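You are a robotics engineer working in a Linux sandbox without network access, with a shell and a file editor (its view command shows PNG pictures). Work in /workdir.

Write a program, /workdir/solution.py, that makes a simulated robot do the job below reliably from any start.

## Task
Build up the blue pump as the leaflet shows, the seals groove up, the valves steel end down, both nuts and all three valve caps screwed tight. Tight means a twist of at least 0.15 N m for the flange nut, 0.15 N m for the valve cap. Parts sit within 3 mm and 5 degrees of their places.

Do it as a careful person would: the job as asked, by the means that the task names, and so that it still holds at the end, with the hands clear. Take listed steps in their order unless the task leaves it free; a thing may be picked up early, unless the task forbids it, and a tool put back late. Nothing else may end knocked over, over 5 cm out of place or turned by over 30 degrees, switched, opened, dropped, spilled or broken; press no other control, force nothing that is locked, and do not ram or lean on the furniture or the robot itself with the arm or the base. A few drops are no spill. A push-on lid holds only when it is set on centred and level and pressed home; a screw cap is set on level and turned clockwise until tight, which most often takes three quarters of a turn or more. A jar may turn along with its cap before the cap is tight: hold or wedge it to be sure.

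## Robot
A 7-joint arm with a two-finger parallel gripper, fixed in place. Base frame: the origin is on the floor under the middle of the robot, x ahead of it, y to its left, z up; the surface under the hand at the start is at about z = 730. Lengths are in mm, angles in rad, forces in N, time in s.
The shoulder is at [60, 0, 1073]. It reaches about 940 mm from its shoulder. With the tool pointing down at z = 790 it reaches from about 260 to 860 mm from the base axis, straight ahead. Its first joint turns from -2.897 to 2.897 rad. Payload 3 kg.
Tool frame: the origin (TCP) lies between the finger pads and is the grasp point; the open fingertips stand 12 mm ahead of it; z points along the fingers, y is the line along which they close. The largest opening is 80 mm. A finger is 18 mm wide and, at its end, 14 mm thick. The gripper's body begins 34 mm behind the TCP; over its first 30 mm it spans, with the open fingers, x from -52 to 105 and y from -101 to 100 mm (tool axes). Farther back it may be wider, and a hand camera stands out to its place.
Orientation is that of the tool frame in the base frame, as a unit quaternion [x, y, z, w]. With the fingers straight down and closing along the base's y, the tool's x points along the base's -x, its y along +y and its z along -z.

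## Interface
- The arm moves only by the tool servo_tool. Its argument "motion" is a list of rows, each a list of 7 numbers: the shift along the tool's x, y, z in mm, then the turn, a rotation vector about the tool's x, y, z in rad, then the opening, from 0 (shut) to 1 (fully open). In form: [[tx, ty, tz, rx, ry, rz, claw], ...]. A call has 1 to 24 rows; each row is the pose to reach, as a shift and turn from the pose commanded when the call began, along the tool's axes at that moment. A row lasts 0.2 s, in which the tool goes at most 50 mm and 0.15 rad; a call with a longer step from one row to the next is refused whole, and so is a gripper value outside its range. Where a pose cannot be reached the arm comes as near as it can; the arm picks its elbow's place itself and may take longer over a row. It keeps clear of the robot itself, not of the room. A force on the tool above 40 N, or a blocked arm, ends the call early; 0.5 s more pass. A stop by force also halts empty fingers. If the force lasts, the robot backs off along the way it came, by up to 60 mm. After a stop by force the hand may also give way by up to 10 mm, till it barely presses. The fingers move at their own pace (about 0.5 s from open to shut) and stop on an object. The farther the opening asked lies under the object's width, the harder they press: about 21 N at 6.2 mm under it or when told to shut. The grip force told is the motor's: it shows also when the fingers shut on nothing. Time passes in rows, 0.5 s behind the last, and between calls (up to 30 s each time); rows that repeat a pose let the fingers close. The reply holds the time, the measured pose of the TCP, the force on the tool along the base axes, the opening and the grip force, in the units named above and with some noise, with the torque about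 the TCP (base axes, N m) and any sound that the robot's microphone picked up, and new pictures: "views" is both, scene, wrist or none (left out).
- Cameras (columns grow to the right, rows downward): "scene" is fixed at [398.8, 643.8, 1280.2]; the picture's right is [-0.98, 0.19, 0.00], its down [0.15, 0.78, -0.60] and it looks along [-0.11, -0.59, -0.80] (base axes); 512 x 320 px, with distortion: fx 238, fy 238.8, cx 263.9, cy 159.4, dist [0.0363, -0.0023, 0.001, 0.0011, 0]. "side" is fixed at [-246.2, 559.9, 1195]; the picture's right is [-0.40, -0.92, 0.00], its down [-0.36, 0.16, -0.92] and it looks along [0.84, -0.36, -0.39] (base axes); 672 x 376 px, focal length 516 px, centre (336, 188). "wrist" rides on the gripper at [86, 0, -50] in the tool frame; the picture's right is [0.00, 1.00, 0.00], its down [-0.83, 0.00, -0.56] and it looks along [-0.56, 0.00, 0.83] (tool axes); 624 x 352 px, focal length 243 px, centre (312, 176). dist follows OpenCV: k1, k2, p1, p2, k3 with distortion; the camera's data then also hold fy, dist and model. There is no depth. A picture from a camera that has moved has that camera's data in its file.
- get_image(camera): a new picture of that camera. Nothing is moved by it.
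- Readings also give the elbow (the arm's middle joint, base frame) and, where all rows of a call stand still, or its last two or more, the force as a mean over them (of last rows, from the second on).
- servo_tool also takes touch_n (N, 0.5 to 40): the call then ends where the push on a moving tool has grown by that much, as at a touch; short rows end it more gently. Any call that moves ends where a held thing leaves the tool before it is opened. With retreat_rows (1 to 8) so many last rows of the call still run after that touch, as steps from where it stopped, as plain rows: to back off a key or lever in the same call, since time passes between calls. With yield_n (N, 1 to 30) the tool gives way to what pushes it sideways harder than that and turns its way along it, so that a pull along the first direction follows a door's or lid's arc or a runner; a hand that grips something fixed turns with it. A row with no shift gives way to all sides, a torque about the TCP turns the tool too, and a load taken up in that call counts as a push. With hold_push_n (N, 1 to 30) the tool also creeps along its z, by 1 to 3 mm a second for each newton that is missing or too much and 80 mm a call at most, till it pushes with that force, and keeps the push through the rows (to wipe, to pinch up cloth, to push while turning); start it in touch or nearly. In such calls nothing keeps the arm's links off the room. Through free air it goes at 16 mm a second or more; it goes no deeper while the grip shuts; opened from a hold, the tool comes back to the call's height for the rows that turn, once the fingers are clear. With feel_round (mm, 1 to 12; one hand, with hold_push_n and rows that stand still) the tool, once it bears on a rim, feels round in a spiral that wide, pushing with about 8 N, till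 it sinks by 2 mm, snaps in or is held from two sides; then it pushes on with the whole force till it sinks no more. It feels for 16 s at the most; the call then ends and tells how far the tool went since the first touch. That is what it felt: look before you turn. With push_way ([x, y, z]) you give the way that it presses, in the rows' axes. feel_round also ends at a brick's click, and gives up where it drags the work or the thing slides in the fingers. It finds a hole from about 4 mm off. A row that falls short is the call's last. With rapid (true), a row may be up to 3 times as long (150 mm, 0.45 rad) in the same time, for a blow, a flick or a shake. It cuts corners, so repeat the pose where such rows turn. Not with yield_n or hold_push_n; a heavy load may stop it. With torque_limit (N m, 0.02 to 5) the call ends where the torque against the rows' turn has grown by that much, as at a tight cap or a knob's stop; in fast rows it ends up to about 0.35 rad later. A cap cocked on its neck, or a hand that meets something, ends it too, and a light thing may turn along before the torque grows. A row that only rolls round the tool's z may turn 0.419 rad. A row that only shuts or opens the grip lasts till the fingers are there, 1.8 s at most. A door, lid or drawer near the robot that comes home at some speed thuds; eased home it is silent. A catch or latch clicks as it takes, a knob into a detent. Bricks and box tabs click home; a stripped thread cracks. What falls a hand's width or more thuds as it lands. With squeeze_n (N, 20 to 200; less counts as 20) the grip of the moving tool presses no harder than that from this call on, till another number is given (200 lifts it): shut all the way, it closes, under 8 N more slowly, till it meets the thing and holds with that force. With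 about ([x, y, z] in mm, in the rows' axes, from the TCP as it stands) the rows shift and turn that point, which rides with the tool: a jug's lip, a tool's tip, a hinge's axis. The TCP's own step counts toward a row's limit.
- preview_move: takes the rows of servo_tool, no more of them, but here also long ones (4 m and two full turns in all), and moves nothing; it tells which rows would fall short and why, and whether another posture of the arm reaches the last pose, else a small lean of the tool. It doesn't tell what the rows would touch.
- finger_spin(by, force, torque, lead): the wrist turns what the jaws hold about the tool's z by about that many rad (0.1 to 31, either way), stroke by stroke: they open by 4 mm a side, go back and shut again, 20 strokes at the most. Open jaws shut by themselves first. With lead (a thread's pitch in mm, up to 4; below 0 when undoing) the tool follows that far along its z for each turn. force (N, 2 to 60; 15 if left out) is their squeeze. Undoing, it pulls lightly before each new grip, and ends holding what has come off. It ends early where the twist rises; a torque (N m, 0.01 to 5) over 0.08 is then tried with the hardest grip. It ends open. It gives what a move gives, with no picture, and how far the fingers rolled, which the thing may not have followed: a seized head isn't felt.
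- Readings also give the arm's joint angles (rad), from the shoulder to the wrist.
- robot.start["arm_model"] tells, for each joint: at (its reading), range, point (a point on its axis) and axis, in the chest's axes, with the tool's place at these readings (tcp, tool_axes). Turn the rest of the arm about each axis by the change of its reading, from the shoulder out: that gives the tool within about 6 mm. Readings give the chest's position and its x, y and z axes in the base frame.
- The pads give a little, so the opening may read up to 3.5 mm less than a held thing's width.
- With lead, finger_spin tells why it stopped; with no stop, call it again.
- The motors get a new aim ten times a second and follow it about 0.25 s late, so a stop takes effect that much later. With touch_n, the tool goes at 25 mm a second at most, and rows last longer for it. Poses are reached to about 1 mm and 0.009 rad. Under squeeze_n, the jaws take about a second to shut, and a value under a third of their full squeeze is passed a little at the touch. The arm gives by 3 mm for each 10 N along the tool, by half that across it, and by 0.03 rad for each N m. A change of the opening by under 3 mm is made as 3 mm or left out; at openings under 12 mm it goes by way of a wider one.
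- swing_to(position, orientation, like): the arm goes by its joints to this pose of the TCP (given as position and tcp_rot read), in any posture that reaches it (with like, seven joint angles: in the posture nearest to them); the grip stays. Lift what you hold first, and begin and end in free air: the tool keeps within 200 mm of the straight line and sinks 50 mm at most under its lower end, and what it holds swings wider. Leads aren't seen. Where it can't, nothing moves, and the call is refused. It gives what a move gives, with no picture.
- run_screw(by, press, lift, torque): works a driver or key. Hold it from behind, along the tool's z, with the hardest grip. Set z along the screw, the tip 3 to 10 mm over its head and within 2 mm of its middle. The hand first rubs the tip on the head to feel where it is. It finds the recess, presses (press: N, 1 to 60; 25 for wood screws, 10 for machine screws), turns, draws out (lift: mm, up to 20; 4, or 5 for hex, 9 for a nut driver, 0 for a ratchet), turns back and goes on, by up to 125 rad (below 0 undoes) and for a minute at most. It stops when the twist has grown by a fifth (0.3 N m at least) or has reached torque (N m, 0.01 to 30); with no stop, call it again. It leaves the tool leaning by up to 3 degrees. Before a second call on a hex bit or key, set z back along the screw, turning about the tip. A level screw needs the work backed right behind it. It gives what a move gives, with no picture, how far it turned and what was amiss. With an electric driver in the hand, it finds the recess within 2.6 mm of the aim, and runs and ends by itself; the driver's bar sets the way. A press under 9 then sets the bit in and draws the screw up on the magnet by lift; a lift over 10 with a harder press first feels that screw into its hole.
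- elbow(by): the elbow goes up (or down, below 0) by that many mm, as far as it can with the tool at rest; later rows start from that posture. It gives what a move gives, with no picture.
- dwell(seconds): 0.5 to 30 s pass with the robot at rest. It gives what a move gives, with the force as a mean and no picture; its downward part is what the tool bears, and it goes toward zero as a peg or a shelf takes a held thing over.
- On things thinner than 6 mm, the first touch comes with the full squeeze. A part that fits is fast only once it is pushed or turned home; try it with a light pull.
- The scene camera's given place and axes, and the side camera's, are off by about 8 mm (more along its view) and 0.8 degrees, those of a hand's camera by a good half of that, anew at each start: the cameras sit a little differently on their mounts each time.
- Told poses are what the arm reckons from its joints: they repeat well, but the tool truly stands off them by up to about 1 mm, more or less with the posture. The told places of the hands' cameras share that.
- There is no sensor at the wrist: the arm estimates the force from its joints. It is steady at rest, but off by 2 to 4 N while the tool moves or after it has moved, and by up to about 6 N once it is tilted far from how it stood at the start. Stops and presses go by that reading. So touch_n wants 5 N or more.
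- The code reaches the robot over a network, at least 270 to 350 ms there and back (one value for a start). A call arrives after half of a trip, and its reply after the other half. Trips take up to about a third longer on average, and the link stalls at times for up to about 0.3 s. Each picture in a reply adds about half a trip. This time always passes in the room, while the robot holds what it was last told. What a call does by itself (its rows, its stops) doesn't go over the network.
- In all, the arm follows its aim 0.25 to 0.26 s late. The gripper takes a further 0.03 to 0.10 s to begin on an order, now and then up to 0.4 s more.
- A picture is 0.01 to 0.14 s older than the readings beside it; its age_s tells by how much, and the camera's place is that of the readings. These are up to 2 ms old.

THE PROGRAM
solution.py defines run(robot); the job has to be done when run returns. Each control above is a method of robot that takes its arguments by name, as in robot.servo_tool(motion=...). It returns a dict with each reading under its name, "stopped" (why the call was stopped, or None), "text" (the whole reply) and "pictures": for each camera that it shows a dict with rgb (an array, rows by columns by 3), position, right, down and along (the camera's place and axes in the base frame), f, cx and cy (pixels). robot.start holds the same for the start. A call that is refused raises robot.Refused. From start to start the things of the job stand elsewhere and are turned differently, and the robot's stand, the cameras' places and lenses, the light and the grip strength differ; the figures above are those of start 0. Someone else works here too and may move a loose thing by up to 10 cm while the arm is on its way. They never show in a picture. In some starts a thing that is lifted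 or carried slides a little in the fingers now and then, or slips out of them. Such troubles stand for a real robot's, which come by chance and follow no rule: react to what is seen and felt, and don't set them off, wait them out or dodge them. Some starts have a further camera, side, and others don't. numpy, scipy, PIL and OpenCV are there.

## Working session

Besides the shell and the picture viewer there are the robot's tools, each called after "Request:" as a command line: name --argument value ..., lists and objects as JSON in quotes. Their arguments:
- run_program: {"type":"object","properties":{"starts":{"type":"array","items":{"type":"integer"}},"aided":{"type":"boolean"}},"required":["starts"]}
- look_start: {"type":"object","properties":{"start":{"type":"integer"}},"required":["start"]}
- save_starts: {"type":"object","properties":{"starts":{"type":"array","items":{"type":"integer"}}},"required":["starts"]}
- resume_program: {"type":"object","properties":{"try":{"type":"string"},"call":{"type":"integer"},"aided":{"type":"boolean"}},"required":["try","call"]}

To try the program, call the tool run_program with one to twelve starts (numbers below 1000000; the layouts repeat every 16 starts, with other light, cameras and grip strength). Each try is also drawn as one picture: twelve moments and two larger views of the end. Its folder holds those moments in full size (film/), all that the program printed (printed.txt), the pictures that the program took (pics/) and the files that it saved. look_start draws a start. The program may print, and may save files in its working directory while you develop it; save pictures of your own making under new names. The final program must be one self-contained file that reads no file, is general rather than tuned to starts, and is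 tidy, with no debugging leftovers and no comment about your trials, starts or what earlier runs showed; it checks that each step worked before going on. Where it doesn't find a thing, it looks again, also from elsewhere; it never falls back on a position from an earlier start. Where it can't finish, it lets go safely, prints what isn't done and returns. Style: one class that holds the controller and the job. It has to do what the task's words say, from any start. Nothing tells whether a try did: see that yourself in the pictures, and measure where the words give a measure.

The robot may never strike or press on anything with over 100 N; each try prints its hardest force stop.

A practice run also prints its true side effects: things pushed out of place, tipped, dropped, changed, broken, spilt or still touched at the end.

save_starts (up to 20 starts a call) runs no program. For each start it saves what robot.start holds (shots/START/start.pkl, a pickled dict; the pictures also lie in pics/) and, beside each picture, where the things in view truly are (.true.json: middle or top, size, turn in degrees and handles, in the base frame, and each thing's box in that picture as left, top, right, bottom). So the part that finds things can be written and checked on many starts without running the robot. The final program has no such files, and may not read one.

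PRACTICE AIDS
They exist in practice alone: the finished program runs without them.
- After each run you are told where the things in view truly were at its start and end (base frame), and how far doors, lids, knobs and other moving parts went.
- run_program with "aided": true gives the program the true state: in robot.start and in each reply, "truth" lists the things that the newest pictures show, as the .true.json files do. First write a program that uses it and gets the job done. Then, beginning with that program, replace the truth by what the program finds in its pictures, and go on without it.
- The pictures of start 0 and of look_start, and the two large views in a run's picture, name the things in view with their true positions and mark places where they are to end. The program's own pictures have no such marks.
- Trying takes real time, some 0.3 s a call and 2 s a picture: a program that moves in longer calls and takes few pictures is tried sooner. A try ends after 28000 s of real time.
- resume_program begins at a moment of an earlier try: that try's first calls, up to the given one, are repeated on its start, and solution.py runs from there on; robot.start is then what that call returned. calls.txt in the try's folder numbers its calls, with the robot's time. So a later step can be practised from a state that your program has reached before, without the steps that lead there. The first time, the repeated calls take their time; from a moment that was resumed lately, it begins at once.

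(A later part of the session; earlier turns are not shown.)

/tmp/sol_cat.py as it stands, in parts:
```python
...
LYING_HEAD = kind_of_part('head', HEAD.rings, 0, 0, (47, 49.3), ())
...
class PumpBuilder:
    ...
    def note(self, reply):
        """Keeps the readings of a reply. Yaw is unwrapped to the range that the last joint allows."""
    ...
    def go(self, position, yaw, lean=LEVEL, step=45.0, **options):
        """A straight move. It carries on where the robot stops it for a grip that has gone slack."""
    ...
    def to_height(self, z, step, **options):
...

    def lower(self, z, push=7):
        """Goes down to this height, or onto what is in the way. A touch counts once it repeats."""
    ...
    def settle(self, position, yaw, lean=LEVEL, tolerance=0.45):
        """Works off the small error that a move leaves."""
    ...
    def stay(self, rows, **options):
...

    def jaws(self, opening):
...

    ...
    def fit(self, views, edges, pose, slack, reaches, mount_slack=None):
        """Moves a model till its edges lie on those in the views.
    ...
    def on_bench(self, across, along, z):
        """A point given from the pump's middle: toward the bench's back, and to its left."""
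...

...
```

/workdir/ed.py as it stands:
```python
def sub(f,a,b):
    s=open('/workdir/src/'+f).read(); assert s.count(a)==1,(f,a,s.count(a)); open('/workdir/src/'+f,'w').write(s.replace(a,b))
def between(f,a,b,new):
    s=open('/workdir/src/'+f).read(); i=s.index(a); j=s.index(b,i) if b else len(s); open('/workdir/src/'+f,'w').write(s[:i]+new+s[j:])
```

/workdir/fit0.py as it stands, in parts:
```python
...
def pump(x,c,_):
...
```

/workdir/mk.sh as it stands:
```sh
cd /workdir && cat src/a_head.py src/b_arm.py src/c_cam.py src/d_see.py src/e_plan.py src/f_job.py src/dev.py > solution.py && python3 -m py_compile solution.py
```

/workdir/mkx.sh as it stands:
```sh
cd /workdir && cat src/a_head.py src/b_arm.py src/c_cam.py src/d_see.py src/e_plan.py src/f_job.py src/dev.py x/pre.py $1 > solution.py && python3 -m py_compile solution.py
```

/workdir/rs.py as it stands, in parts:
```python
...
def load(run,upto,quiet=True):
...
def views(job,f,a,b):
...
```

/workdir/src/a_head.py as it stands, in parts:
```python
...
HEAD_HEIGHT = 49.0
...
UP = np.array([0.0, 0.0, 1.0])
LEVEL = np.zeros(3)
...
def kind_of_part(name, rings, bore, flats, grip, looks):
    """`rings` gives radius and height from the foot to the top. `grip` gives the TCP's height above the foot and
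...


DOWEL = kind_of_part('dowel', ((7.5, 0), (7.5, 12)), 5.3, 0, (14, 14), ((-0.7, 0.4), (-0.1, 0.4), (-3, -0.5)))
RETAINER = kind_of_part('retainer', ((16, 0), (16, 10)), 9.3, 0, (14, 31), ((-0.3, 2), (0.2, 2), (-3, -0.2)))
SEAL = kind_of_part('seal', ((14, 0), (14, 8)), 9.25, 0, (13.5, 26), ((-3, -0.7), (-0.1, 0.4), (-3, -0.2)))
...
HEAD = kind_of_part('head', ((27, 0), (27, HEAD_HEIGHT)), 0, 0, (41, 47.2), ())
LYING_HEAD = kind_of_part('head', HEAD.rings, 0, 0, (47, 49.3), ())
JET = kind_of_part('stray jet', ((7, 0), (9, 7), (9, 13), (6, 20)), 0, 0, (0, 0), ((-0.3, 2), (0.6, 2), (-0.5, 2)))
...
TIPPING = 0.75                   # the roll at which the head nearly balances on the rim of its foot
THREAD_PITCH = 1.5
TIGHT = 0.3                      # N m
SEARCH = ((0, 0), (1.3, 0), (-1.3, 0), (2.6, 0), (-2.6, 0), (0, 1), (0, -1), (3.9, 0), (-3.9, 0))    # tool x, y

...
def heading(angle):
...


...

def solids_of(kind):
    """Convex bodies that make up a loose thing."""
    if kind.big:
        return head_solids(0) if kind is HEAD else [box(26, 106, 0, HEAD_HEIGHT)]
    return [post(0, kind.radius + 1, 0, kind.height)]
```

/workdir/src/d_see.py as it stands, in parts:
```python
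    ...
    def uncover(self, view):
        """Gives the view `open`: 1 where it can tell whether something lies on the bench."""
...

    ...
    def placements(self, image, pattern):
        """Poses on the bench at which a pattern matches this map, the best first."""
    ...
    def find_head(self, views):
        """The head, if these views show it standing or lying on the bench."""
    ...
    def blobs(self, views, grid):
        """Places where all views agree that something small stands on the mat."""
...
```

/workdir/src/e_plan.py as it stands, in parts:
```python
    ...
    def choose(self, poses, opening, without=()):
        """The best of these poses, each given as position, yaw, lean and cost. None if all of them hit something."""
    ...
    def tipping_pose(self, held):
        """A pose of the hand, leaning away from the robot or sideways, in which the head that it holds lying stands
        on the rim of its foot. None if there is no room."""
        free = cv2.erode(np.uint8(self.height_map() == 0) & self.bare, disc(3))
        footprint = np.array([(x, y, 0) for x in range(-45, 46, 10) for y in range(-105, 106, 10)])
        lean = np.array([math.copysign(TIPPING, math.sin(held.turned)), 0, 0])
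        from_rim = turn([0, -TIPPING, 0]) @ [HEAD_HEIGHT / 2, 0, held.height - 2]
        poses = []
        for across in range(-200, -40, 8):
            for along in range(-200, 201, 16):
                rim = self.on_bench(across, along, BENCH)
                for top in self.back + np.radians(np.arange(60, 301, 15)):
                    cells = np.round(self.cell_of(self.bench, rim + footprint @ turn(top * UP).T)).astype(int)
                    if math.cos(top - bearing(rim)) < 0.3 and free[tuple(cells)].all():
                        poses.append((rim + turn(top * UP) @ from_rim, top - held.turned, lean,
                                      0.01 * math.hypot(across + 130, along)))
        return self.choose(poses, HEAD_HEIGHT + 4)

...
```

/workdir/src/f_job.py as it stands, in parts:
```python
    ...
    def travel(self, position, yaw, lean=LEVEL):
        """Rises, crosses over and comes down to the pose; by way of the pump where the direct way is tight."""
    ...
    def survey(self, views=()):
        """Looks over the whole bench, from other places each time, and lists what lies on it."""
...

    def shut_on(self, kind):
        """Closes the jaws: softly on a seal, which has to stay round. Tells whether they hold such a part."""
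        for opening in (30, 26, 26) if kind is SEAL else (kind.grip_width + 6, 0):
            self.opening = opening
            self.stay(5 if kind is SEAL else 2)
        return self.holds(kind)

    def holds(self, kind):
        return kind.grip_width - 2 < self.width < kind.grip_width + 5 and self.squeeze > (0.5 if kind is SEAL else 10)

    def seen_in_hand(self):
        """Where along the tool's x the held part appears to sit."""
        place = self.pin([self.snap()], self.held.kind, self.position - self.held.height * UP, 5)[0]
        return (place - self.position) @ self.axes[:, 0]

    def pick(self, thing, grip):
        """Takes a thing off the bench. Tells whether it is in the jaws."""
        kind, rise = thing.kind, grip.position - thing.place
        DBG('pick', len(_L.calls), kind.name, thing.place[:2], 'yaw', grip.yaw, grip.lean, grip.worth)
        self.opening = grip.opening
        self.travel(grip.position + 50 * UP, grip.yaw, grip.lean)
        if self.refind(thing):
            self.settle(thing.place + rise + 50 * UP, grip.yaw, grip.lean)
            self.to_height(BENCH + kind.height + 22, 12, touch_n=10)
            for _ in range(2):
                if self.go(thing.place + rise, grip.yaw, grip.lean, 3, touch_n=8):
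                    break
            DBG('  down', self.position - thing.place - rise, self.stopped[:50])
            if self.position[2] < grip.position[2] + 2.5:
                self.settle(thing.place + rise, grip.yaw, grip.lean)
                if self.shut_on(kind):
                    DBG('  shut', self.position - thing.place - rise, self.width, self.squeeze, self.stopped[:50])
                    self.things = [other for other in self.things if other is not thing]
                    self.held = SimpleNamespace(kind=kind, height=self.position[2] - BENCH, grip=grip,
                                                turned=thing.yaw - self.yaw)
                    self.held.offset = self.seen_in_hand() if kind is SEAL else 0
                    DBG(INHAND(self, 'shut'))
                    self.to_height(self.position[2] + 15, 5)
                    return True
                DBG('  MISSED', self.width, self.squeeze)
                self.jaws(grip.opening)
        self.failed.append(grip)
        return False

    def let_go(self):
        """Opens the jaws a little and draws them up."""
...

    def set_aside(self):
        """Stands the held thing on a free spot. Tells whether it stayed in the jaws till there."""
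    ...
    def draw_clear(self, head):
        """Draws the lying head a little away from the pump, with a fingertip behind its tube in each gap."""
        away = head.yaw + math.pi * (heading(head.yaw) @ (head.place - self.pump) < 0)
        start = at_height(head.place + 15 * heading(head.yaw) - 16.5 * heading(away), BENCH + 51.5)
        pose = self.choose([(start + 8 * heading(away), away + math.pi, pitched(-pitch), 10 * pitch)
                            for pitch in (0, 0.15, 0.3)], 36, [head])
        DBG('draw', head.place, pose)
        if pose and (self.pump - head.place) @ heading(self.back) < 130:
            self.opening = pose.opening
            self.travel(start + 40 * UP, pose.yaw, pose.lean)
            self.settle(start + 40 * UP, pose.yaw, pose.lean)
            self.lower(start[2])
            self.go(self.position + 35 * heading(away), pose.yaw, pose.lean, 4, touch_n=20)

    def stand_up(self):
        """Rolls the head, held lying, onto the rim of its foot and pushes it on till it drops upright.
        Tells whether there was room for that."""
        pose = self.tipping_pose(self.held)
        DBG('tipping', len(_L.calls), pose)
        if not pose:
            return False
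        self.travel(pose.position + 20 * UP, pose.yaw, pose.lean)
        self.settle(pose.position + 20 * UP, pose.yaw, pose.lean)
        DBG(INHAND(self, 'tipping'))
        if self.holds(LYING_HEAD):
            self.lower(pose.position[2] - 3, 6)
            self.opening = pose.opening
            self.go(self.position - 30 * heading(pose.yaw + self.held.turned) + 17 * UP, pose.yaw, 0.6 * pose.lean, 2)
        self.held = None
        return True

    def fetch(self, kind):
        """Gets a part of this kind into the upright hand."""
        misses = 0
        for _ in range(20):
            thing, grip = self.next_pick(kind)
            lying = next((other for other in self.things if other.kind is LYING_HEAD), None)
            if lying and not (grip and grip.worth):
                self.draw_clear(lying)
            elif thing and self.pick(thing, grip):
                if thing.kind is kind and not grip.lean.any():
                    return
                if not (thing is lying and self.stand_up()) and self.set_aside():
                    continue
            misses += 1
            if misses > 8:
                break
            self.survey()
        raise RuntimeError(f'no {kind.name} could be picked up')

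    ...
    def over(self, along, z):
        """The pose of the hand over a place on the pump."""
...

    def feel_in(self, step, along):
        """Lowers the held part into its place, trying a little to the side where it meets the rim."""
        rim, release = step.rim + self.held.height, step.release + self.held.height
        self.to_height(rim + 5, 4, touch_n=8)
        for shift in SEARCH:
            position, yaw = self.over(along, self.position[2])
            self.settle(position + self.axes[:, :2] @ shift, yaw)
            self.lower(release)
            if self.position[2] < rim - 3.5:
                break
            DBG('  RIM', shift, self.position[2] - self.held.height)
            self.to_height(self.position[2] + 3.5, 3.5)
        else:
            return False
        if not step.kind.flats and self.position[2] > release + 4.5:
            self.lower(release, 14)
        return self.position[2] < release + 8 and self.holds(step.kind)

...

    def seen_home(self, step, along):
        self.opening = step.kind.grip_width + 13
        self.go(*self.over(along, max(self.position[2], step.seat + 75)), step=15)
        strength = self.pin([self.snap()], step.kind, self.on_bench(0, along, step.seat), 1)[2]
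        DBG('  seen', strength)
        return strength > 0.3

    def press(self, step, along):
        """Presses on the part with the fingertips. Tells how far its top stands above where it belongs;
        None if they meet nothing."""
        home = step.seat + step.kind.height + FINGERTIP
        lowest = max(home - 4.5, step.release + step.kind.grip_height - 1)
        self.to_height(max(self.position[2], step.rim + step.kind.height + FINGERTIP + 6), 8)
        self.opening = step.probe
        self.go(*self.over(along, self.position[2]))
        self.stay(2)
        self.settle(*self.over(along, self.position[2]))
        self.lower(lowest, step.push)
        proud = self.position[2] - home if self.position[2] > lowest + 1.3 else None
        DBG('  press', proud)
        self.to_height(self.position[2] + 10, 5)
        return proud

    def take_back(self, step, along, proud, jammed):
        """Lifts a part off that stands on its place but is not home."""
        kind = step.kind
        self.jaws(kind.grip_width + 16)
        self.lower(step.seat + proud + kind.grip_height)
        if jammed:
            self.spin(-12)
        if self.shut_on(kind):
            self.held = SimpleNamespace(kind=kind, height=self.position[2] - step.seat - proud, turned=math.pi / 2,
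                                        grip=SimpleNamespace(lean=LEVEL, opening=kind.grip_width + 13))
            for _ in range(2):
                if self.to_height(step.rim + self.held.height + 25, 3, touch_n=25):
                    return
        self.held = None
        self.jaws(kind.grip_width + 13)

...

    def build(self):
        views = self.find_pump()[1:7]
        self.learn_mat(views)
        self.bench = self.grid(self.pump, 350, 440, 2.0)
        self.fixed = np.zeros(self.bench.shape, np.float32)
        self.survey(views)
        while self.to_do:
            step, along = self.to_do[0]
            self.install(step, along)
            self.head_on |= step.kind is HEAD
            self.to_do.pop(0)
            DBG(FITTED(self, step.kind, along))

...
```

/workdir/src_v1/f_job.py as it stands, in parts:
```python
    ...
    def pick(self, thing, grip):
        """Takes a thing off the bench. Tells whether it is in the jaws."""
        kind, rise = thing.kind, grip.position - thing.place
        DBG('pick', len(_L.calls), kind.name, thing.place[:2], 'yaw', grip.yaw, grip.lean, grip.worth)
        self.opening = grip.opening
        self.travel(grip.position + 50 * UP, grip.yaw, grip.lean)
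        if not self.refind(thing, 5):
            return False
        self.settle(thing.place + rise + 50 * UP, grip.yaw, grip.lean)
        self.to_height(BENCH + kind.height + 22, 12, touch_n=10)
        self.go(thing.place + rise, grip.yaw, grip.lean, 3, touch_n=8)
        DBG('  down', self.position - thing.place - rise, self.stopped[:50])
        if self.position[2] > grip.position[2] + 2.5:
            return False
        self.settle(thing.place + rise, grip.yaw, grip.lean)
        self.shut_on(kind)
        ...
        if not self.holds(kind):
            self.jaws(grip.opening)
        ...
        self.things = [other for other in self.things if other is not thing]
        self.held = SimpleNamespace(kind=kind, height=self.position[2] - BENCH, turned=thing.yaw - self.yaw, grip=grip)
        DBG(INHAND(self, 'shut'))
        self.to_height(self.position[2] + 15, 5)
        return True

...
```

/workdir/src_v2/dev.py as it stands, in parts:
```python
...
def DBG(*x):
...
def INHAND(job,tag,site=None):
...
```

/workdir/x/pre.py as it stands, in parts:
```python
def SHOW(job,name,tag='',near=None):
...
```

```bash
cd /workdir; cp -r src src_v3; python3 - <<'E'
from ed import *
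sub('a_head.py',"LYING_HEAD = kind_of_part('head', HEAD.rings, 0, 0, (47, 49.3), ())","LYING_HEAD = kind_of_part('head', HEAD.rings, 0, 0, (45, 49.3), ())")
sub('a_head.py',"THREAD_PITCH = 1.5\n","THREAD_PITCH = 1.5\nFLAT = math.pi / 3               # from one flat of a hexagon to the next\n")
sub('a_head.py',"SEARCH = ((0, 0),","SEATED = 2.2                     # how high a part that is home may feel\nSEARCH = ((0, 0),")
sub('a_head.py',"\n\n\n\n\ndef solids_of","\n\n\ndef solids_of")
between('f_job.py',"    def shut_on(self, kind):","    def holds(",'''    def shut_on(self, kind):
        """Closes the jaws: softly on a seal, which has to stay round. Tells whether they hold such a part."""
        for _ in range(3):
            for opening in (30, 26, 26) if kind is SEAL else (kind.grip_width + 6, 0):
                self.opening = opening
                self.stay(5 if kind is SEAL else 2)
            if kind is not SEAL or self.width > kind.grip_width - 0.25:
                break
            DBG('  regrip', self.width)
        return self.holds(kind)

''')
between('f_job.py',"    def seen_in_hand(self):","    def pick(","")
sub('f_job.py',"""                                                turned=thing.yaw - self.yaw)
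                    self.held.offset = self.seen_in_hand() if kind is SEAL else 0
""","""                                                turned=thing.yaw - self.yaw,
                                                offset=(thing.place - self.position) @ self.axes[:, 0])
""")
sub('f_job.py',"self.go(self.position - 30 * heading(pose.yaw + self.held.turned) + 17 * UP,","self.go(self.position - 38 * heading(pose.yaw + self.held.turned) + 7 * UP,")
sub('e_plan.py',"return self.choose(poses, HEAD_HEIGHT + 4)","return self.choose(poses, HEAD_HEIGHT + 3)")
between('f_job.py',"    def feel_in(self, step, along):","    def seen_home(",'''    def aim(self, along, z, shift=(0, 0)):
        """Brings the held part over its place."""
        position, yaw = self.over(along, z)
        self.settle(position + self.axes[:, :2] @ np.subtract(shift, (self.held.offset, 0)), yaw, tolerance=0.3)

    def slip_on(self, step, along):
        """Takes a seal over the rim in one short stroke, since the soft grip cannot feel its way."""
        z = step.rim + self.held.height + 1.2
        self.to_height(z + 1, 5)
        self.aim(along, z)
        self.to_height(self.position[2] - 5, 6)
        self.lower(step.release + self.held.height)

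    def feel_in(self, step, along):
        """Lowers the held part into its place, trying a little to the side where it meets the rim.
        Tells whether it went in."""
        rim, release = step.rim + self.held.height, step.release + self.held.height
        self.to_height(rim + 5, 4, touch_n=8)
        for shift in SEARCH:
            self.aim(along, self.position[2], shift)
            self.lower(release)
            if self.position[2] < rim - 3.5:
                break
            DBG('  RIM', shift, self.position[2] - self.held.height)
            self.to_height(self.position[2] + 3.5, 3.5)
        else:
            return False
        if not step.kind.flats and self.position[2] > release + 4.5:
            self.lower(release, 14)
        return self.position[2] < release + 8 and self.holds(step.kind)

    def spin(self, by):
        """Turns the hexagon between the jaws, following its thread. Tells how far it sank."""
        reply = self.note(self.robot.finger_spin(by=by, force=40, torque=TIGHT if by > 0 else 3 * TIGHT,
                                                 lead=math.copysign(THREAD_PITCH, by)))
        self.opening = self.width
        DBG('   spin', by, self.position, reply.get('fingers rolled'), self.stopped[:70], self.width)
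        return reply.get('fingers rolled', 0) * THREAD_PITCH / (2 * math.pi)

    def screw(self, step, along, foot):
        """Turns a nut or cap, whose foot is at this height, till it has come tight twice. The strokes stay across
        the pump, where the open fingers miss its neighbours. Tells whether it came tight."""
        across, tight = self.over(along, 0)[1], 0
        DBG('  set', foot)
        for stroke in range(32):
            if self.squeeze < 5:
                place = self.on_bench(0, along, max(foot, step.seat) + step.kind.grip_height)
                yaw = self.yaw + FLAT * math.floor((across - self.yaw) / FLAT + 1.25)
                self.go(place, yaw, step=5)
                self.settle(place, yaw)
            foot -= self.spin(max(FLAT, self.yaw - across + FLAT))
            tight = tight + 1 if 'twist' in self.stopped else 0
            if tight == 2 or self.stopped and not tight or foot < step.seat - 3:
                break
        DBG('  screwed', stroke, foot, tight, self.stopped[:60])
        self.jaws(step.kind.grip_width + 13)
        return tight == 2

    def put_on(self, step, along):
        """Takes the held part to its place and leaves it there, unless it does not go in.
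        Tells whether it was screwed tight."""
        held = self.held
        self.travel(*self.over(along, step.rim + held.height + 25))
        DBG(INHAND(self, 'hover', 1))
        if not self.holds(held.kind):
            return False
        if held.kind is SEAL:
            self.slip_on(step, along)
        elif not self.feel_in(step, along):
            self.to_height(step.rim + held.height + 25, 4)
            return False
        if not held.kind.flats:
            self.let_go()
            return False
        self.held = None
        if math.dist(self.position, self.over(along, self.position[2])[0]) > 1:
            self.jaws(held.kind.grip_width + 10)
        return self.screw(step, along, self.position[2] - held.height)

''')
sub('f_job.py',"    def press(self, step, along):","    def press(self, step, along, push):")
sub('f_job.py',"self.lower(lowest, step.push)","self.lower(lowest, push)")
between('f_job.py',"    def take_back(","    def build(",'''    def take_back(self, step, along, proud):
        """Lifts a part off that stands on its place but is not home."""
        kind = step.kind
        self.jaws(kind.grip_width + 16)
        self.lower(step.seat + proud + kind.grip_height)
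        height = self.position[2] - step.seat - proud
        if kind.flats:
            self.spin(-31)
        if self.shut_on(kind):
            self.held = SimpleNamespace(kind=kind, height=height, turned=math.pi / 2,
                                        grip=SimpleNamespace(lean=LEVEL, opening=kind.grip_width + 13))
            for _ in range(2):
                if self.to_height(step.rim + height + 25, 3, touch_n=25):
                    return
        self.held = None
        self.jaws(kind.grip_width + 13)

    def bring_home(self, step, along, tight):
        """Tells whether a part is home on this place. Presses or screws it on where it is not yet, and takes it
        back where that does not help."""
        kind = step.kind
        falls_home = kind is DOWEL or kind is RETAINER
        for attempt in range(3):
            if falls_home and self.seen_home(step, along):
                return True
            proud = self.press(step, along, step.push + 5 * bool(attempt))
            if proud is None:
                return falls_home and self.seen_home(step, along)
            loose = kind.flats and not tight
            if proud < SEATED and not loose:
                return True
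            if loose and attempt < 2:
                self.jaws(kind.grip_width + 13)
                tight = self.screw(step, along, step.seat + proud)
        self.take_back(step, along, proud)
        return False

    def install(self, step, along):
        """Fits one part; starts over with it where that goes wrong."""
        for _ in range(6):
            self.fetch(step.kind)
            tight = self.put_on(step, along)
            if not (self.held and self.holds(step.kind)):
                self.held = None
                if self.bring_home(step, along, tight):
                    return
            DBG('FAILED', step.kind.name, along, len(_L.calls))
            if not (self.held and self.set_aside()):
                self.survey()
        raise RuntimeError(f'a {step.kind.name} could not be fitted')

''')
E
sh mk.sh; ls runs/039_start31 runs/039_start31/pics | head -30; grep -n '^head' runs/039_start31/out.txt | cut -c1-200 | head -40
```

```text
runs/039_start31:
calls.txt
film
film.png
log.pkl
out.txt
pics
printed.txt
solution.py

runs/039_start31/pics:
536_wrist.json
536_wrist.png
538_wrist.json
538_wrist.png
540_wrist.json
540_wrist.png
542_wrist.json
542_wrist.png
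544_wrist.json
544_wrist.png
546_wrist.json
546_wrist.png
549_wrist.json
549_wrist.png
551_wrist.json
551_wrist.png
553_wrist.json
553_wrist.png
555_wrist.json
3:head merits [0.39, 0.39, 0.38, 0.38, 0.36, 0.36, 0.36, 0.36]
4:head [183.91 638.01 730.     0.     0.     1.04] 0.23
5:head [185.04 638.49 730.     0.     0.     0.54] 0.22
6:head [188.14 640.67 730.     0.     0.     1.11] 0.24
7:head [187.57 640.95 730.     0.     0.     0.48] 0.26
8:head [208.45 662.61 730.     0.     0.     1.19] 0.24
9:head [207.55 662.92 730.     0.     0.     0.41] 0.27
10:head [233.53 688.24 730.     0.     0.     0.97] 0.26
11:head [234.6 687.9 730.    0.    0.    0.6] 0.24
12:head merits [1.46, 1.41, 1.34, 1.24, 1.17, 1.16, 1.12, 1.08]
13:head lying [430.46 357.73 730.     0.     0.     0.75] [432.77 358.9  730.     0.     0.     0.78] [0.58, 0.3]
15:head
21:head merits [0.4, 0.4, 0.39, 0.39, 0.39, 0.39, 0.39, 0.39]
22:head [238.9  685.18 730.     0.     0.     0.83] 0.25
23:head [231.68 678.28 730.     0.     0.     0.77] 0.24
24:head [229.62 677.88 730.     0.     0.     0.68] 0.25
25:head [241.62 687.79 730.     0.     0.     0.9 ] 0.26
26:head [192.34 631.07 730.     0.     0.     1.05] 0.27
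27:head [239.14 680.01 730.     0.     0.     0.61] 0.28
28:head [236.84 679.65 730.     0.     0.     0.55] 0.22
29:head [185.3  624.95 730.     0.     0.     0.98] 0.3
30:head merits [1.51, 1.47, 1.39, 1.3, 1.22, 1.15, 1.12, 1.1]
31:head lying [410.74 337.86 730.     0.     0.     0.75] [412.22 339.62 730.     0.     0.     0.78] [0.57, 0.3]
48:head merits [0.41, 0.41, 0.4, 0.4, 0.39, 0.39, 0.37, 0.37]
49:head [190.59 643.99 730.     0.     0.     0.82] 0.21
50:head [190.78 643.47 730.     0.     0.     0.75] 0.23
51:head [231.25 685.33 730.     0.     0.     0.89] 0.25
52:head [231.33 684.85 730.     0.     0.     0.68] 0.25
53:head [179.39 631.64 730.     0.     0.     0.97] 0.28
54:head [179.4  631.56 730.     0.     0.     0.62] 0.26
55:head [211.08 665.55 730.     0.     0.     1.38] 0.23
56:head [211.19 665.16 730.     0.     0.     0.19] 0.21
57:head merits [1.37, 1.36, 1.26, 1.21, 1.17, 1.14, 1.1, 1.1]
58:head lying [348.34 382.87 730.     0.     0.    -0.5 ] [349.17 382.01 730.     0.     0.    -0.5 ] [0.36, 0.27]
59:head lying [348.34 382.87 730.     0.     0.    -0.57] [348.72 382.25 730.     0.     0.    -0.58] [0.39, 0.26]
60:head lying [345.51 382.85 730.     0.     0.    -0.43] [346.74 384.26 730.     0.     0.    -0.43] [0.32, 0.27]
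61:head lying [348.33 385.69 730.     0.     0.    -0.64] [346.52 383.47 730.     0.     0.    -0.63] [0.36, 0.26]
62:head lying [254.05 622.91 730.     0.     0.    -0.78] [255.01 622.26 730.     0.     0.    -0.78] [0.34, 0.34]
63:head lying [255.47 621.5  730.     0.     0.     2.29] [256.   621.83 730.     0.     0.     5.43] [0.28, 0.33]
64:head lying [344.09 384.26 730.     0.     0.    -0.36] [343.73 384.81 730.     0.     0.     2.78] [0.27, 0.28]
```

```bash
cd /workdir; cat > t30.py <<'E'
from rs import *
import time,math
run='039_start31'; S,job,f=load('runs/'+run,0,True)
W=[x for x in f.shots if x[0]=='wrist']
print([x[5] for x in W])
for x in W[::4]:
    T=x[4].get('truth') or []; T=T['things'] if isinstance(T,dict) else T
    print(x[5],[(t['centre'],t['yaw'],t['tilt'],t['foot_top_z']) for t in T if 'head' in t['name']])
E
python3 t30.py 2>&1 | tail -30; grep -v '^head \[' runs/039_start31/out.txt | cut -c1-160 | sed -n 1,60p
```

```text
11 [([432.0, 359.0, 753.0], 135.0, 85, [727.0, 779.0])]
20 [([432.0, 359.0, 753.0], 135.0, 85, [727.0, 779.0])]
38 [([412.0, 339.0, 753.0], 135.0, 85, [727.0, 779.0])]
46 [([412.0, 339.0, 753.0], 135.0, 85, [727.0, 779.0])]
55 [([412.0, 339.0, 753.0], 135.0, 85, [727.0, 779.0])]
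64 [([412.0, 339.0, 753.0], 135.0, 85, [727.0, 779.0])]
91 [([352.0, 380.0, 753.0], 59.0, 85, [727.0, 779.0])]
99 [([352.0, 380.0, 753.0], 59.0, 85, [727.0, 779.0])]
108 [([352.0, 380.0, 753.0], 59.0, 85, [727.0, 779.0])]
118 [([352.0, 380.0, 753.0], 59.0, 85, [727.0, 779.0])]
126 [([352.0, 380.0, 753.0], 59.0, 85, [727.0, 779.0])]
135 [([352.0, 380.0, 753.0], 59.0, 85, [727.0, 779.0])]
150 [([352.0, 380.0, 753.0], 59.0, 86, [727.0, 779.0])]
164 [([343.0, 386.0, 753.0], 60.0, 85, [727.0, 779.0])]
173 [([343.0, 386.0, 753.0], 60.0, 85, [727.0, 779.0])]
181 [([343.0, 386.0, 753.0], 60.0, 85, [727.0, 779.0])]
191 [([343.0, 386.0, 753.0], 60.0, 85, [727.0, 779.0])]
200 [([343.0, 386.0, 753.0], 60.0, 85, [727.0, 779.0])]
208 [([343.0, 386.0, 753.0], 60.0, 85, [727.0, 779.0])]
233 [([362.0, 423.0, 780.0], 59.0, 47, [746.0, 815.0])]
246 [([374.0, 415.0, 753.0], 59.0, 85, [727.0, 779.0])]
255 [([374.0, 415.0, 753.0], 59.0, 85, [727.0, 779.0])]
263 [([374.0, 415.0, 753.0], 59.0, 85, [727.0, 779.0])]
289 [([356.0, 378.0, 753.0], 60.0, 85, [727.0, 779.0])]
297 [([356.0, 378.0, 753.0], 60.0, 85, [727.0, 779.0])]
306 [([356.0, 378.0, 753.0], 60.0, 85, [727.0, 779.0])]
315 [([356.0, 378.0, 753.0], 60.0, 85, [727.0, 779.0])]
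339 [([359.0, 379.0, 753.0], 59.0, 85, [727.0, 779.0])]
347 [([359.0, 379.0, 753.0], 59.0, 85, [727.0, 779.0])]
356 [([359.0, 379.0, 753.0], 59.0, 85, [727.0, 779.0])]
   travel [ 0.1   0.58 -0.4 ]  [ 1.11  0.25 -0.47  2.17  0.17  0.75 -0.26]
  !! tilted 3 ('alloy pump head', 432.0, 359.0, 753.0, 85)
head merits [0.39, 0.39, 0.38, 0.38, 0.36, 0.36, 0.36, 0.36]
head merits [1.46, 1.41, 1.34, 1.24, 1.17, 1.16, 1.12, 1.08]
head lying [430.46 357.73 730.     0.     0.     0.75] [432.77 358.9  730.     0.     0.     0.78] [0.58, 0.3]
things nut(727,224) nut(471,565) val(605,204) cap(420,207) cap(687,324) val(581,171) cap(507,191) val(554,226) str(271,557)1.5 str(325,609)1.5 unk(506,283)1.4 u
head
draw [432.77 358.9  730.  ] namespace(position=array([449.4 , 375.51, 781.5 ]), yaw=np.float64(7.068029799828838), lean=array([ 0.  , -0.15,  0.  ]), opening=36
   travel [ 0.74  0.24 -0.7 ]  [ 1.12  0.43 -0.3   2.3   0.42  0.29 -0.33]
   lower 0.5 False [-0.8  0.   0.8]
   travel [1.   1.28 0.7 ]  [ 1.18  0.26 -0.54  2.17  0.2   0.76 -0.29]
  !! tilted 38 ('alloy pump head', 412.0, 339.0, 753.0, 85)
head merits [0.4, 0.4, 0.39, 0.39, 0.39, 0.39, 0.39, 0.39]
head merits [1.51, 1.47, 1.39, 1.3, 1.22, 1.15, 1.12, 1.1]
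head lying [410.74 337.86 730.     0.     0.     0.75] [412.22 339.62 730.     0.     0.     0.78] [0.57, 0.3]
things nut(727,224) val(605,203) nut(471,565) val(580,171) val(553,225) cap(687,324) cap(507,190) cap(419,207) str(271,557)1.5 str(323,609)1.5 unk(944,361)1.4 h
pick 62 head [412.22 339.62] yaw 2.35 [-0.17  0.    0.  ] 10
   travel [-0.12 -0.42 -0.2 ]  [ 0.93  0.28 -0.13  2.53  0.18  0.17 -1.73]
  refind head [-1.58  0.87] str 1 share 0.58 true [412.0, 339.0, 753.0] yaw 135.0 tilt 85 z [727.0, 779.0] est [410.64 340.49]
  down [ 0.16 -0.59 -0.8 ] 
  shut [-0.14  0.21  0.1 ] 49.2 24.1 
  !! tilted 76 ('alloy pump head', 414.0, 340.0, 753.0, 86)
  inhand shut #76 w 49.2 f 24.1 tool [ 2.91  2.18 24.09] tilt 86 yaw 134.0
tipping 78 namespace(position=array([331.54, 394.86, 779.7 ]), yaw=np.float64(7.337471526066649), lean=array([-0.75,  0.  ,  0.  ]), opening=53.0, merit=np.floa
   travel [0.86 0.14 0.7 ]  [ 1.14  0.44  0.02  2.3  -1.1   0.87  1.04]
  !! tilted 82 ('alloy pump head', 344.0, 385.0, 780.0, 52)
  inhand tipping #82 w 49.2 f 24.2 tool [ 2.18  1.88 24.61] tilt 52 yaw 60.0
   lower 3.8 True [-1.  -0.2 -3.1]
   lower 3.8 True [-1.7  0.1 -3.4]
   travel [0.8  0.38 0.2 ]  [ 0.6   0.22  0.05  2.17 -0.01  0.75 -0.13]
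  !! tilted 89 ('alloy pump head', 352.0, 380.0, 753.0, 85)
head merits [0.41, 0.41, 0.4, 0.4, 0.39, 0.39, 0.37, 0.37]
head merits [1.37, 1.36, 1.26, 1.21, 1.17, 1.14, 1.1, 1.1]
head lying [348.34 382.87 730.     0.     0.    -0.5 ] [349.17 382.01 730.     0.     0.    -0.5 ] [0.36, 0.27]
head lying [348.34 382.87 730.     0.     0.    -0.57] [348.72 382.25 730.     0.     0.    -0.58] [0.39, 0.26]
head lying [345.51 382.85 730.     0.     0.    -0.43] [346.74 384.26 730.     0.     0.    -0.43] [0.32, 0.27]
head lying [348.33 385.69 730.     0.     0.    -0.64] [346.52 383.47 730.     0.     0.    -0.63] [0.36, 0.26]
head lying [254.05 622.91 730.     0.     0.    -0.78] [255.01 622.26 730.     0.     0.    -0.78] [0.34, 0.34]
head lying [255.47 621.5  730.     0.     0.     2.29] [256.   621.83 730.     0.     0.     5.43] [0.28, 0.33]
head lying [344.09 384.26 730.     0.     0.    -0.36] [343.73 384.81 730.     0.     0.     2.78] [0.27, 0.28]
head lying [255.47 621.5  730.     0.     0.    -0.71] [255.81 621.42 730.     0.     0.    -0.71] [0.3, 0.3]
things nut(727,224) nut(471,565) val(605,203) val(554,225) val(581,171) cap(420,207) cap(688,324) cap(506,191) str(272,556)1.5 str(324,608)1.5 unk(291,305)1.4 u
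   travel [ 0.7  -0.32  0.5 ]  [ 0.59  0.22  0.05  2.17 -0.02  0.75 -0.13]
head merits [0.39, 0.39, 0.38, 0.38, 0.36, 0.36, 0.36, 0.36]
head merits [1.35, 1.34, 1.23, 1.21, 1.17, 1.12, 1.09, 1.08]
head lying [348.34 382.87 730.     0.     0.    -0.5 ] [349.13 382.22 730.     0.     0.    -0.49] [0.36, 0.26]
head lying [349.75 384.29 730.     0.     0.    -0.57] [351.32 381.03 730.     0.     0.    -0.53] [0.67, 0.29]
things nut(727,224) nut(471,565) val(554,225) val(581,171) val(605,203) cap(420,207) cap(687,325) cap(506,191) str(271,557)1.5 str(324,610)1.5 unk(637,308)1.4 u
pick 140 head [351.32 381.03] yaw 1.04 [0 0 0] 12
   travel [ 0.18 -0.53  0.4 ]  [ 0.75  0.28  0.15  2.46 -0.11  0.41 -0.04]
  refind head [0.57 1.53] str 1 share 0.6 true [352.0, 380.0, 753.0] yaw 59.0 tilt 85 z [727.0, 779.0] est [351.89 382.56]
  down [ 0.01  0.54 -0.5 ] 
  shut [-0.19  0.54 -0.4 ] 49.5 24.2 
  !! tilted 150 ('alloy pump head', 352.0, 380.0, 753.0, 86)
  inhand shut #150 w 49.5 f 24.2 tool [ 2.5 -1.9 23.6] tilt 86 yaw 59.0
tipping 152 namespace(position=array([331.83, 394.69, 779.33]), yaw=np.float64(7.332305444365228), lean=array([-0.75,  0.  ,  0.  ]), opening=53.0, merit=np.flo
  !! 154 [332.0, 395.2, 815.1] 0.0 stopped in row 6: the held thing left the tool; the commanded pose is 
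   travel [-0.13 -0.09  0.27]  [ 0.9   0.46  0.26  2.29 -1.18  0.96  1.08]
  !! tilted 156 ('alloy pump head', 343.0, 386.0, 753.0, 85)
  inhand tipping #156 w 0.0 f 16.7 tool [ 1.8  21.44 43.71] tilt 85 yaw 60.0
```

```bash
cd /workdir; python3 - <<'E'
from ed import *
between('d_see.py',"        for guess in self.placements(solid, lying_pattern):","    def blobs(",'''        fits = [self.fit(views, lying_edges, guess + [*shift * heading(guess[5]), 0, 0, flip], [5, 5, 0, 0, 0, 0.06],
                         (6, 4, 3, 2))
                for guess in self.placements(solid, lying_pattern) for flip in (0, math.pi) for shift in (-4, 0, 4)]
        pose, share = max(fits, key=lambda fit: fit[1])
        DBG('head lying', pose, sorted(round(float(fit[1]), 2) for fit in fits)[::-4])
        return SimpleNamespace(kind=LYING_HEAD, place=pose[:3], yaw=pose[5]) if share > 0.44 else None

''')
E
cat > t30.py <<'E'
from rs import *
import time,math
run='039_start31'; S,job,f=load('runs/'+run,0,True)
S.DBG=lambda *a: str(a[0])=='head lying' and print(*a)
W=[x[5] for x in f.shots if x[0]=='wrist']
k=0
while k+11<len(W):
    if W[k+11]-W[k]<28:
        V=views(job,f,W[k],W[k+11]); t=time.time()
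        for v in V: job.uncover(v)
        h=job.find_head(V)
        T=V[3].truth; T=T['things'] if isinstance(T,dict) else T
        print(W[k],[(x['centre'],x['yaw']) for x in T if 'head' in x['name']],h and (h.place[:2].round(1),round(np.degrees(h.yaw))),round(time.time()-t))
        k+=12
    else: k+=1
E
python3 t30.py
```

```text
head lying [432.62  359.171 730.      0.      0.      0.785] [0.58, 0.36, 0.33, 0.31, 0.31, 0.3, 0.29, 0.29, 0.28, 0.27, 0.26, 0.25]
3 [([432.0, 359.0, 753.0], 135.0)] (array([432.6, 359.2]), 45) 4
head lying [412.139 339.651 730.      0.      0.      0.784] [0.57, 0.35, 0.34, 0.32, 0.32, 0.31, 0.3, 0.29, 0.28, 0.27, 0.26, 0.25]
38 [([412.0, 339.0, 753.0], 135.0)] (array([412.1, 339.7]), 45) 4
head lying [351.544 381.309 730.      0.      0.     -0.532] [0.68, 0.36, 0.34, 0.32, 0.32, 0.3, 0.3, 0.29, 0.28, 0.27, 0.27, 0.26]
89 [([352.0, 380.0, 753.0], 59.0)] (array([351.5, 381.3]), -30) 4
head lying [351.532 381.38  730.      0.      0.     -0.532] [0.69, 0.36, 0.34, 0.32, 0.3, 0.3, 0.29, 0.29, 0.28, 0.27, 0.26, 0.26]
116 [([352.0, 380.0, 753.0], 59.0)] (array([351.5, 381.4]), -30) 4
head lying [343.168 386.891 730.      0.      0.     -0.529] [0.65, 0.35, 0.34, 0.33, 0.32, 0.31, 0.3, 0.3, 0.26, 0.25, 0.25, 0.24]
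156 [([343.0, 386.0, 753.0], 60.0)] (array([343.2, 386.9]), -30) 4
head lying [343.236 386.973 730.      0.      0.     -0.529] [0.66, 0.37, 0.34, 0.34, 0.32, 0.31, 0.31, 0.3, 0.29, 0.27, 0.27, 0.26]
183 [([343.0, 386.0, 753.0], 60.0)] (array([343.2, 387. ]), -30) 4
head lying [373.847 415.752 730.      0.      0.     -0.548] [0.68, 0.37, 0.34, 0.31, 0.3, 0.29, 0.28, 0.28, 0.27, 0.26, 0.25, 0.25]
240 [([374.0, 415.0, 753.0], 59.0)] (array([373.8, 415.8]), -31) 5
head lying [356.236 377.718 730.      0.      0.     -0.519] [0.67, 0.36, 0.35, 0.33, 0.32, 0.32, 0.31, 0.3, 0.28, 0.27, 0.27, 0.26]
289 [([356.0, 378.0, 753.0], 60.0)] (array([356.2, 377.7]), -30) 4
head lying [359.311 379.694 730.      0.      0.     -0.535] [0.67, 0.35, 0.34, 0.32, 0.31, 0.3, 0.3, 0.29, 0.28, 0.27, 0.27, 0.26]
337 [([359.0, 379.0, 753.0], 59.0)] (array([359.3, 379.7]), -31) 4
```

```bash
cd /workdir; python3 - <<'E'
from ed import *
sub('d_see.py',"for flip in (0, math.pi) for shift in (-4, 0, 4)]","for flip in (0, math.pi)\n                for shift in (-6, -3, 0, 3, 6)]")
sub('d_see.py',"sorted(round(float(fit[1]), 2) for fit in fits)[::-4])","sorted(round(float(fit[1]), 2) for fit in fits)[::-1][:8])")
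sub('f_job.py','''with a fingertip behind its tube in each gap."""''','''with a fingertip behind its tube in each gap.
        Tells whether there was room for that."""''')
between('f_job.py',"        if pose and (self.pump - head.place)","    def stand_up(",'''        if not pose or (self.pump - head.place) @ heading(self.back) > 130:
            return False
        self.opening = pose.opening
        self.travel(start + 40 * UP, pose.yaw, pose.lean)
        self.settle(start + 40 * UP, pose.yaw, pose.lean)
        self.lower(start[2])
        self.go(self.position + 35 * heading(away), pose.yaw, pose.lean, 4, touch_n=20)
        return True

''')
between('f_job.py',"            if lying and not (grip and grip.worth):","                if thing.kind is kind and",'''            cramped = not (grip and grip.worth) or thing is lying and grip.lean.any() and misses < 3
            if not (lying and cramped and self.draw_clear(lying)) and thing and self.pick(thing, grip):
''')
E
python3 t30.py | grep lying | cut -c60-; python3 st.py 021 022 023 024 025 026 | cut -c1-150
```

```text
] [0.59, 0.58, 0.58, 0.48, 0.37, 0.37, 0.37, 0.36]
] [0.57, 0.57, 0.57, 0.57, 0.4, 0.38, 0.37, 0.36]
] [0.67, 0.67, 0.67, 0.39, 0.38, 0.38, 0.36, 0.36]
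] [0.69, 0.68, 0.68, 0.67, 0.39, 0.38, 0.37, 0.36]
] [0.66, 0.65, 0.64, 0.4, 0.37, 0.37, 0.36, 0.35]
] [0.67, 0.66, 0.66, 0.46, 0.39, 0.38, 0.37, 0.37]
] [0.67, 0.67, 0.67, 0.38, 0.37, 0.37, 0.37, 0.37]
] [0.68, 0.67, 0.66, 0.5, 0.39, 0.38, 0.37, 0.36]
] [0.67, 0.67, 0.67, 0.67, 0.4, 0.37, 0.36, 0.36]
024_start1 dowel moved [54.58  3.34] 0.09 0.0
024_start1 valve !! sound 472 heard: thud
025_start10 nut aside 392 w 16.2 slide [-0.49 -0.4   0.07] tilt 6 7
025_start10 cap moved [134.58  43.92] 0.74 0.87
025_start10 cap hover 544 w 23.5 slide [-56.61 -93.34  33.82] tilt 0 0
025_start13 head aside 338 w 47.3 slide [2.3  0.23 1.89] tilt 0 1
025_start14 nut moved [ 41.54 -44.11] 0.16 0.19
025_start14 cap moved [ 93.38 127.63] 0.84 0.97
025_start14 cap hover 569 w 23.6 slide [-105.43   35.78  141.82] tilt 0 0
025_start2 cap moved [  30.01 -108.84] 0.8 0.93
025_start2 cap hover 776 w 23.7 slide [155.43 -39.64 141.86] tilt 0 0
025_start4 cap moved [63.43 74.26] 0.74 0.8
025_start4 cap hover 545 w 23.5 slide [145.8  -12.65 142.57] tilt 0 0
025_start9 head aside 252 w 47.3 slide [-2.63  0.02  0.48] tilt 0 0
025_start9 head !! 477 [319.9, 388.1, 882.1] 0.0 stopped in row 4: the held thing left the tool;
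025_start9 head aside 483 w 0.0 slide [ -3.99 -41.66  36.9 ] tilt 0 85
025_start9 head moved [  6.74 -54.57] 1.0 0.14
026_start25 cap moved [-51.93 101.84] 0.79 0.83
026_start25 cap hover 610 w 23.6 slide [-40.94  11.48 145.89] tilt 0 0
026_start28 retainer moved [46.1 31.7] 0.05 0.0
026_start28 seal hover 309 w 26.0 slide [-75.18 -86.28 116.22] tilt 0 0
026_start28 seal aside 389 w 27.5 slide [-0.71  0.1   2.4 ] tilt 0 24
026_start28 seal aside 442 w 26.2 slide [-0.41 11.9   0.59] tilt 0 58
026_start28 seal !! sound 470 heard: thud
026_start29 head !! 95 [327.1, 270.3, 889.6] 0.0 stopped in row 4: the held thing left the tool; 
026_start29 head aside 102 w 0.0 slide [ 54.58 -53.3   34.7 ] tilt 0 0
026_start29 seal aside 396 w 27.3 slide [-0.25  0.45  1.3 ] tilt 2 21
026_start29 nut moved [ 68.7 -68.8] 0.09 0.0
026_start29 cap moved [-17.72 140.13] 0.82 0.83
026_start29 cap aside 766 w 23.5 slide [  -1.95 -246.46   36.61] tilt 0 0
026_start29 cap moved [-32.52 134.67] 0.74 0.9
026_start29 cap hover 789 w 23.5 slide [ 25.03 136.55  36.94] tilt 0 0
026_start31 head !! 466 [397.7, 327.1, 882.0] 0.0 stopped in row 4: the held thing left the tool;
026_start31 head hover 470 w 0.0 slide [-68.81  84.53 154.09] tilt 0 85
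dowel 21 mean [-0.35  0.02  8.  ] sd [0.79 0.48 0.43] max|x| 1.68  refind min str/share [0.61 0.65] err mean/max 0.86 1.83
retainer 29 mean [-0.39  0.    8.93] sd [0.92 0.37 0.48] max|x| 2.02  refind min str/share [0.47 0.37] err mean/max 0.87 1.87
seal 31 mean [-3.02 -2.58 13.13] sd [13.39 15.38 20.63] max|x| 76.22  refind min str/share [0.58 0.54] err mean/max 0.82 1.95
head 8 mean [-9.22 10.6  35.69] sd [22.33 28.15 50.92] max|x| 68.26  refind min str/share [1.   0.59] err mean/max 0.81 1.62
nut 14 mean [-0.18 -0.06  9.77] sd [0.76 0.39 0.35] max|x| 1.33  refind min str/share [0.74 0.66] err mean/max 0.88 1.6
valve 20 mean [-0.44  0.15 15.12] sd [0.73 0.34 0.5 ] max|x| 1.64  refind min str/share [0.35 0.38] err mean/max 1.11 4.04
cap 16 mean [18.39  4.65 30.36] sd [24.59 17.82 36.17] max|x| 55.22  refind min str/share [0.73 0.7 ] err mean/max 1.02 3.04
```

```bash
cd /workdir; cat > x/topple.py <<'E'
def DEV(job):
    rng=np.random.default_rng(int(job.pump[0]))
    job.to_do=job.to_do[:]
    for k in range(3):
        job.fetch(HEAD)
        if k==0:
            job.opening=0; job.stay(5,squeeze_n=80); DBG('SQ80',job.width,job.squeeze); job.stay(5,squeeze_n=200); DBG('SQ200',job.width,job.squeeze)
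        DBG('GOT',k,len(_L.calls),INHAND(job,'got'))
        if k==2: break
        job.to_height(885,20)
        job.go(job.position,job.yaw,np.array([rng.choice([-1,1])*rng.uniform(0.3,0.55),0,0]))
        job.jaws(80); job.held=None
        job.to_height(930,20); job.go(job.position,job.yaw)
        SHOW(job,'head','dropped')
        job.survey()
    job.set_aside()
E
sh mkx.sh x/topple.py
```

```text
(no output)
```

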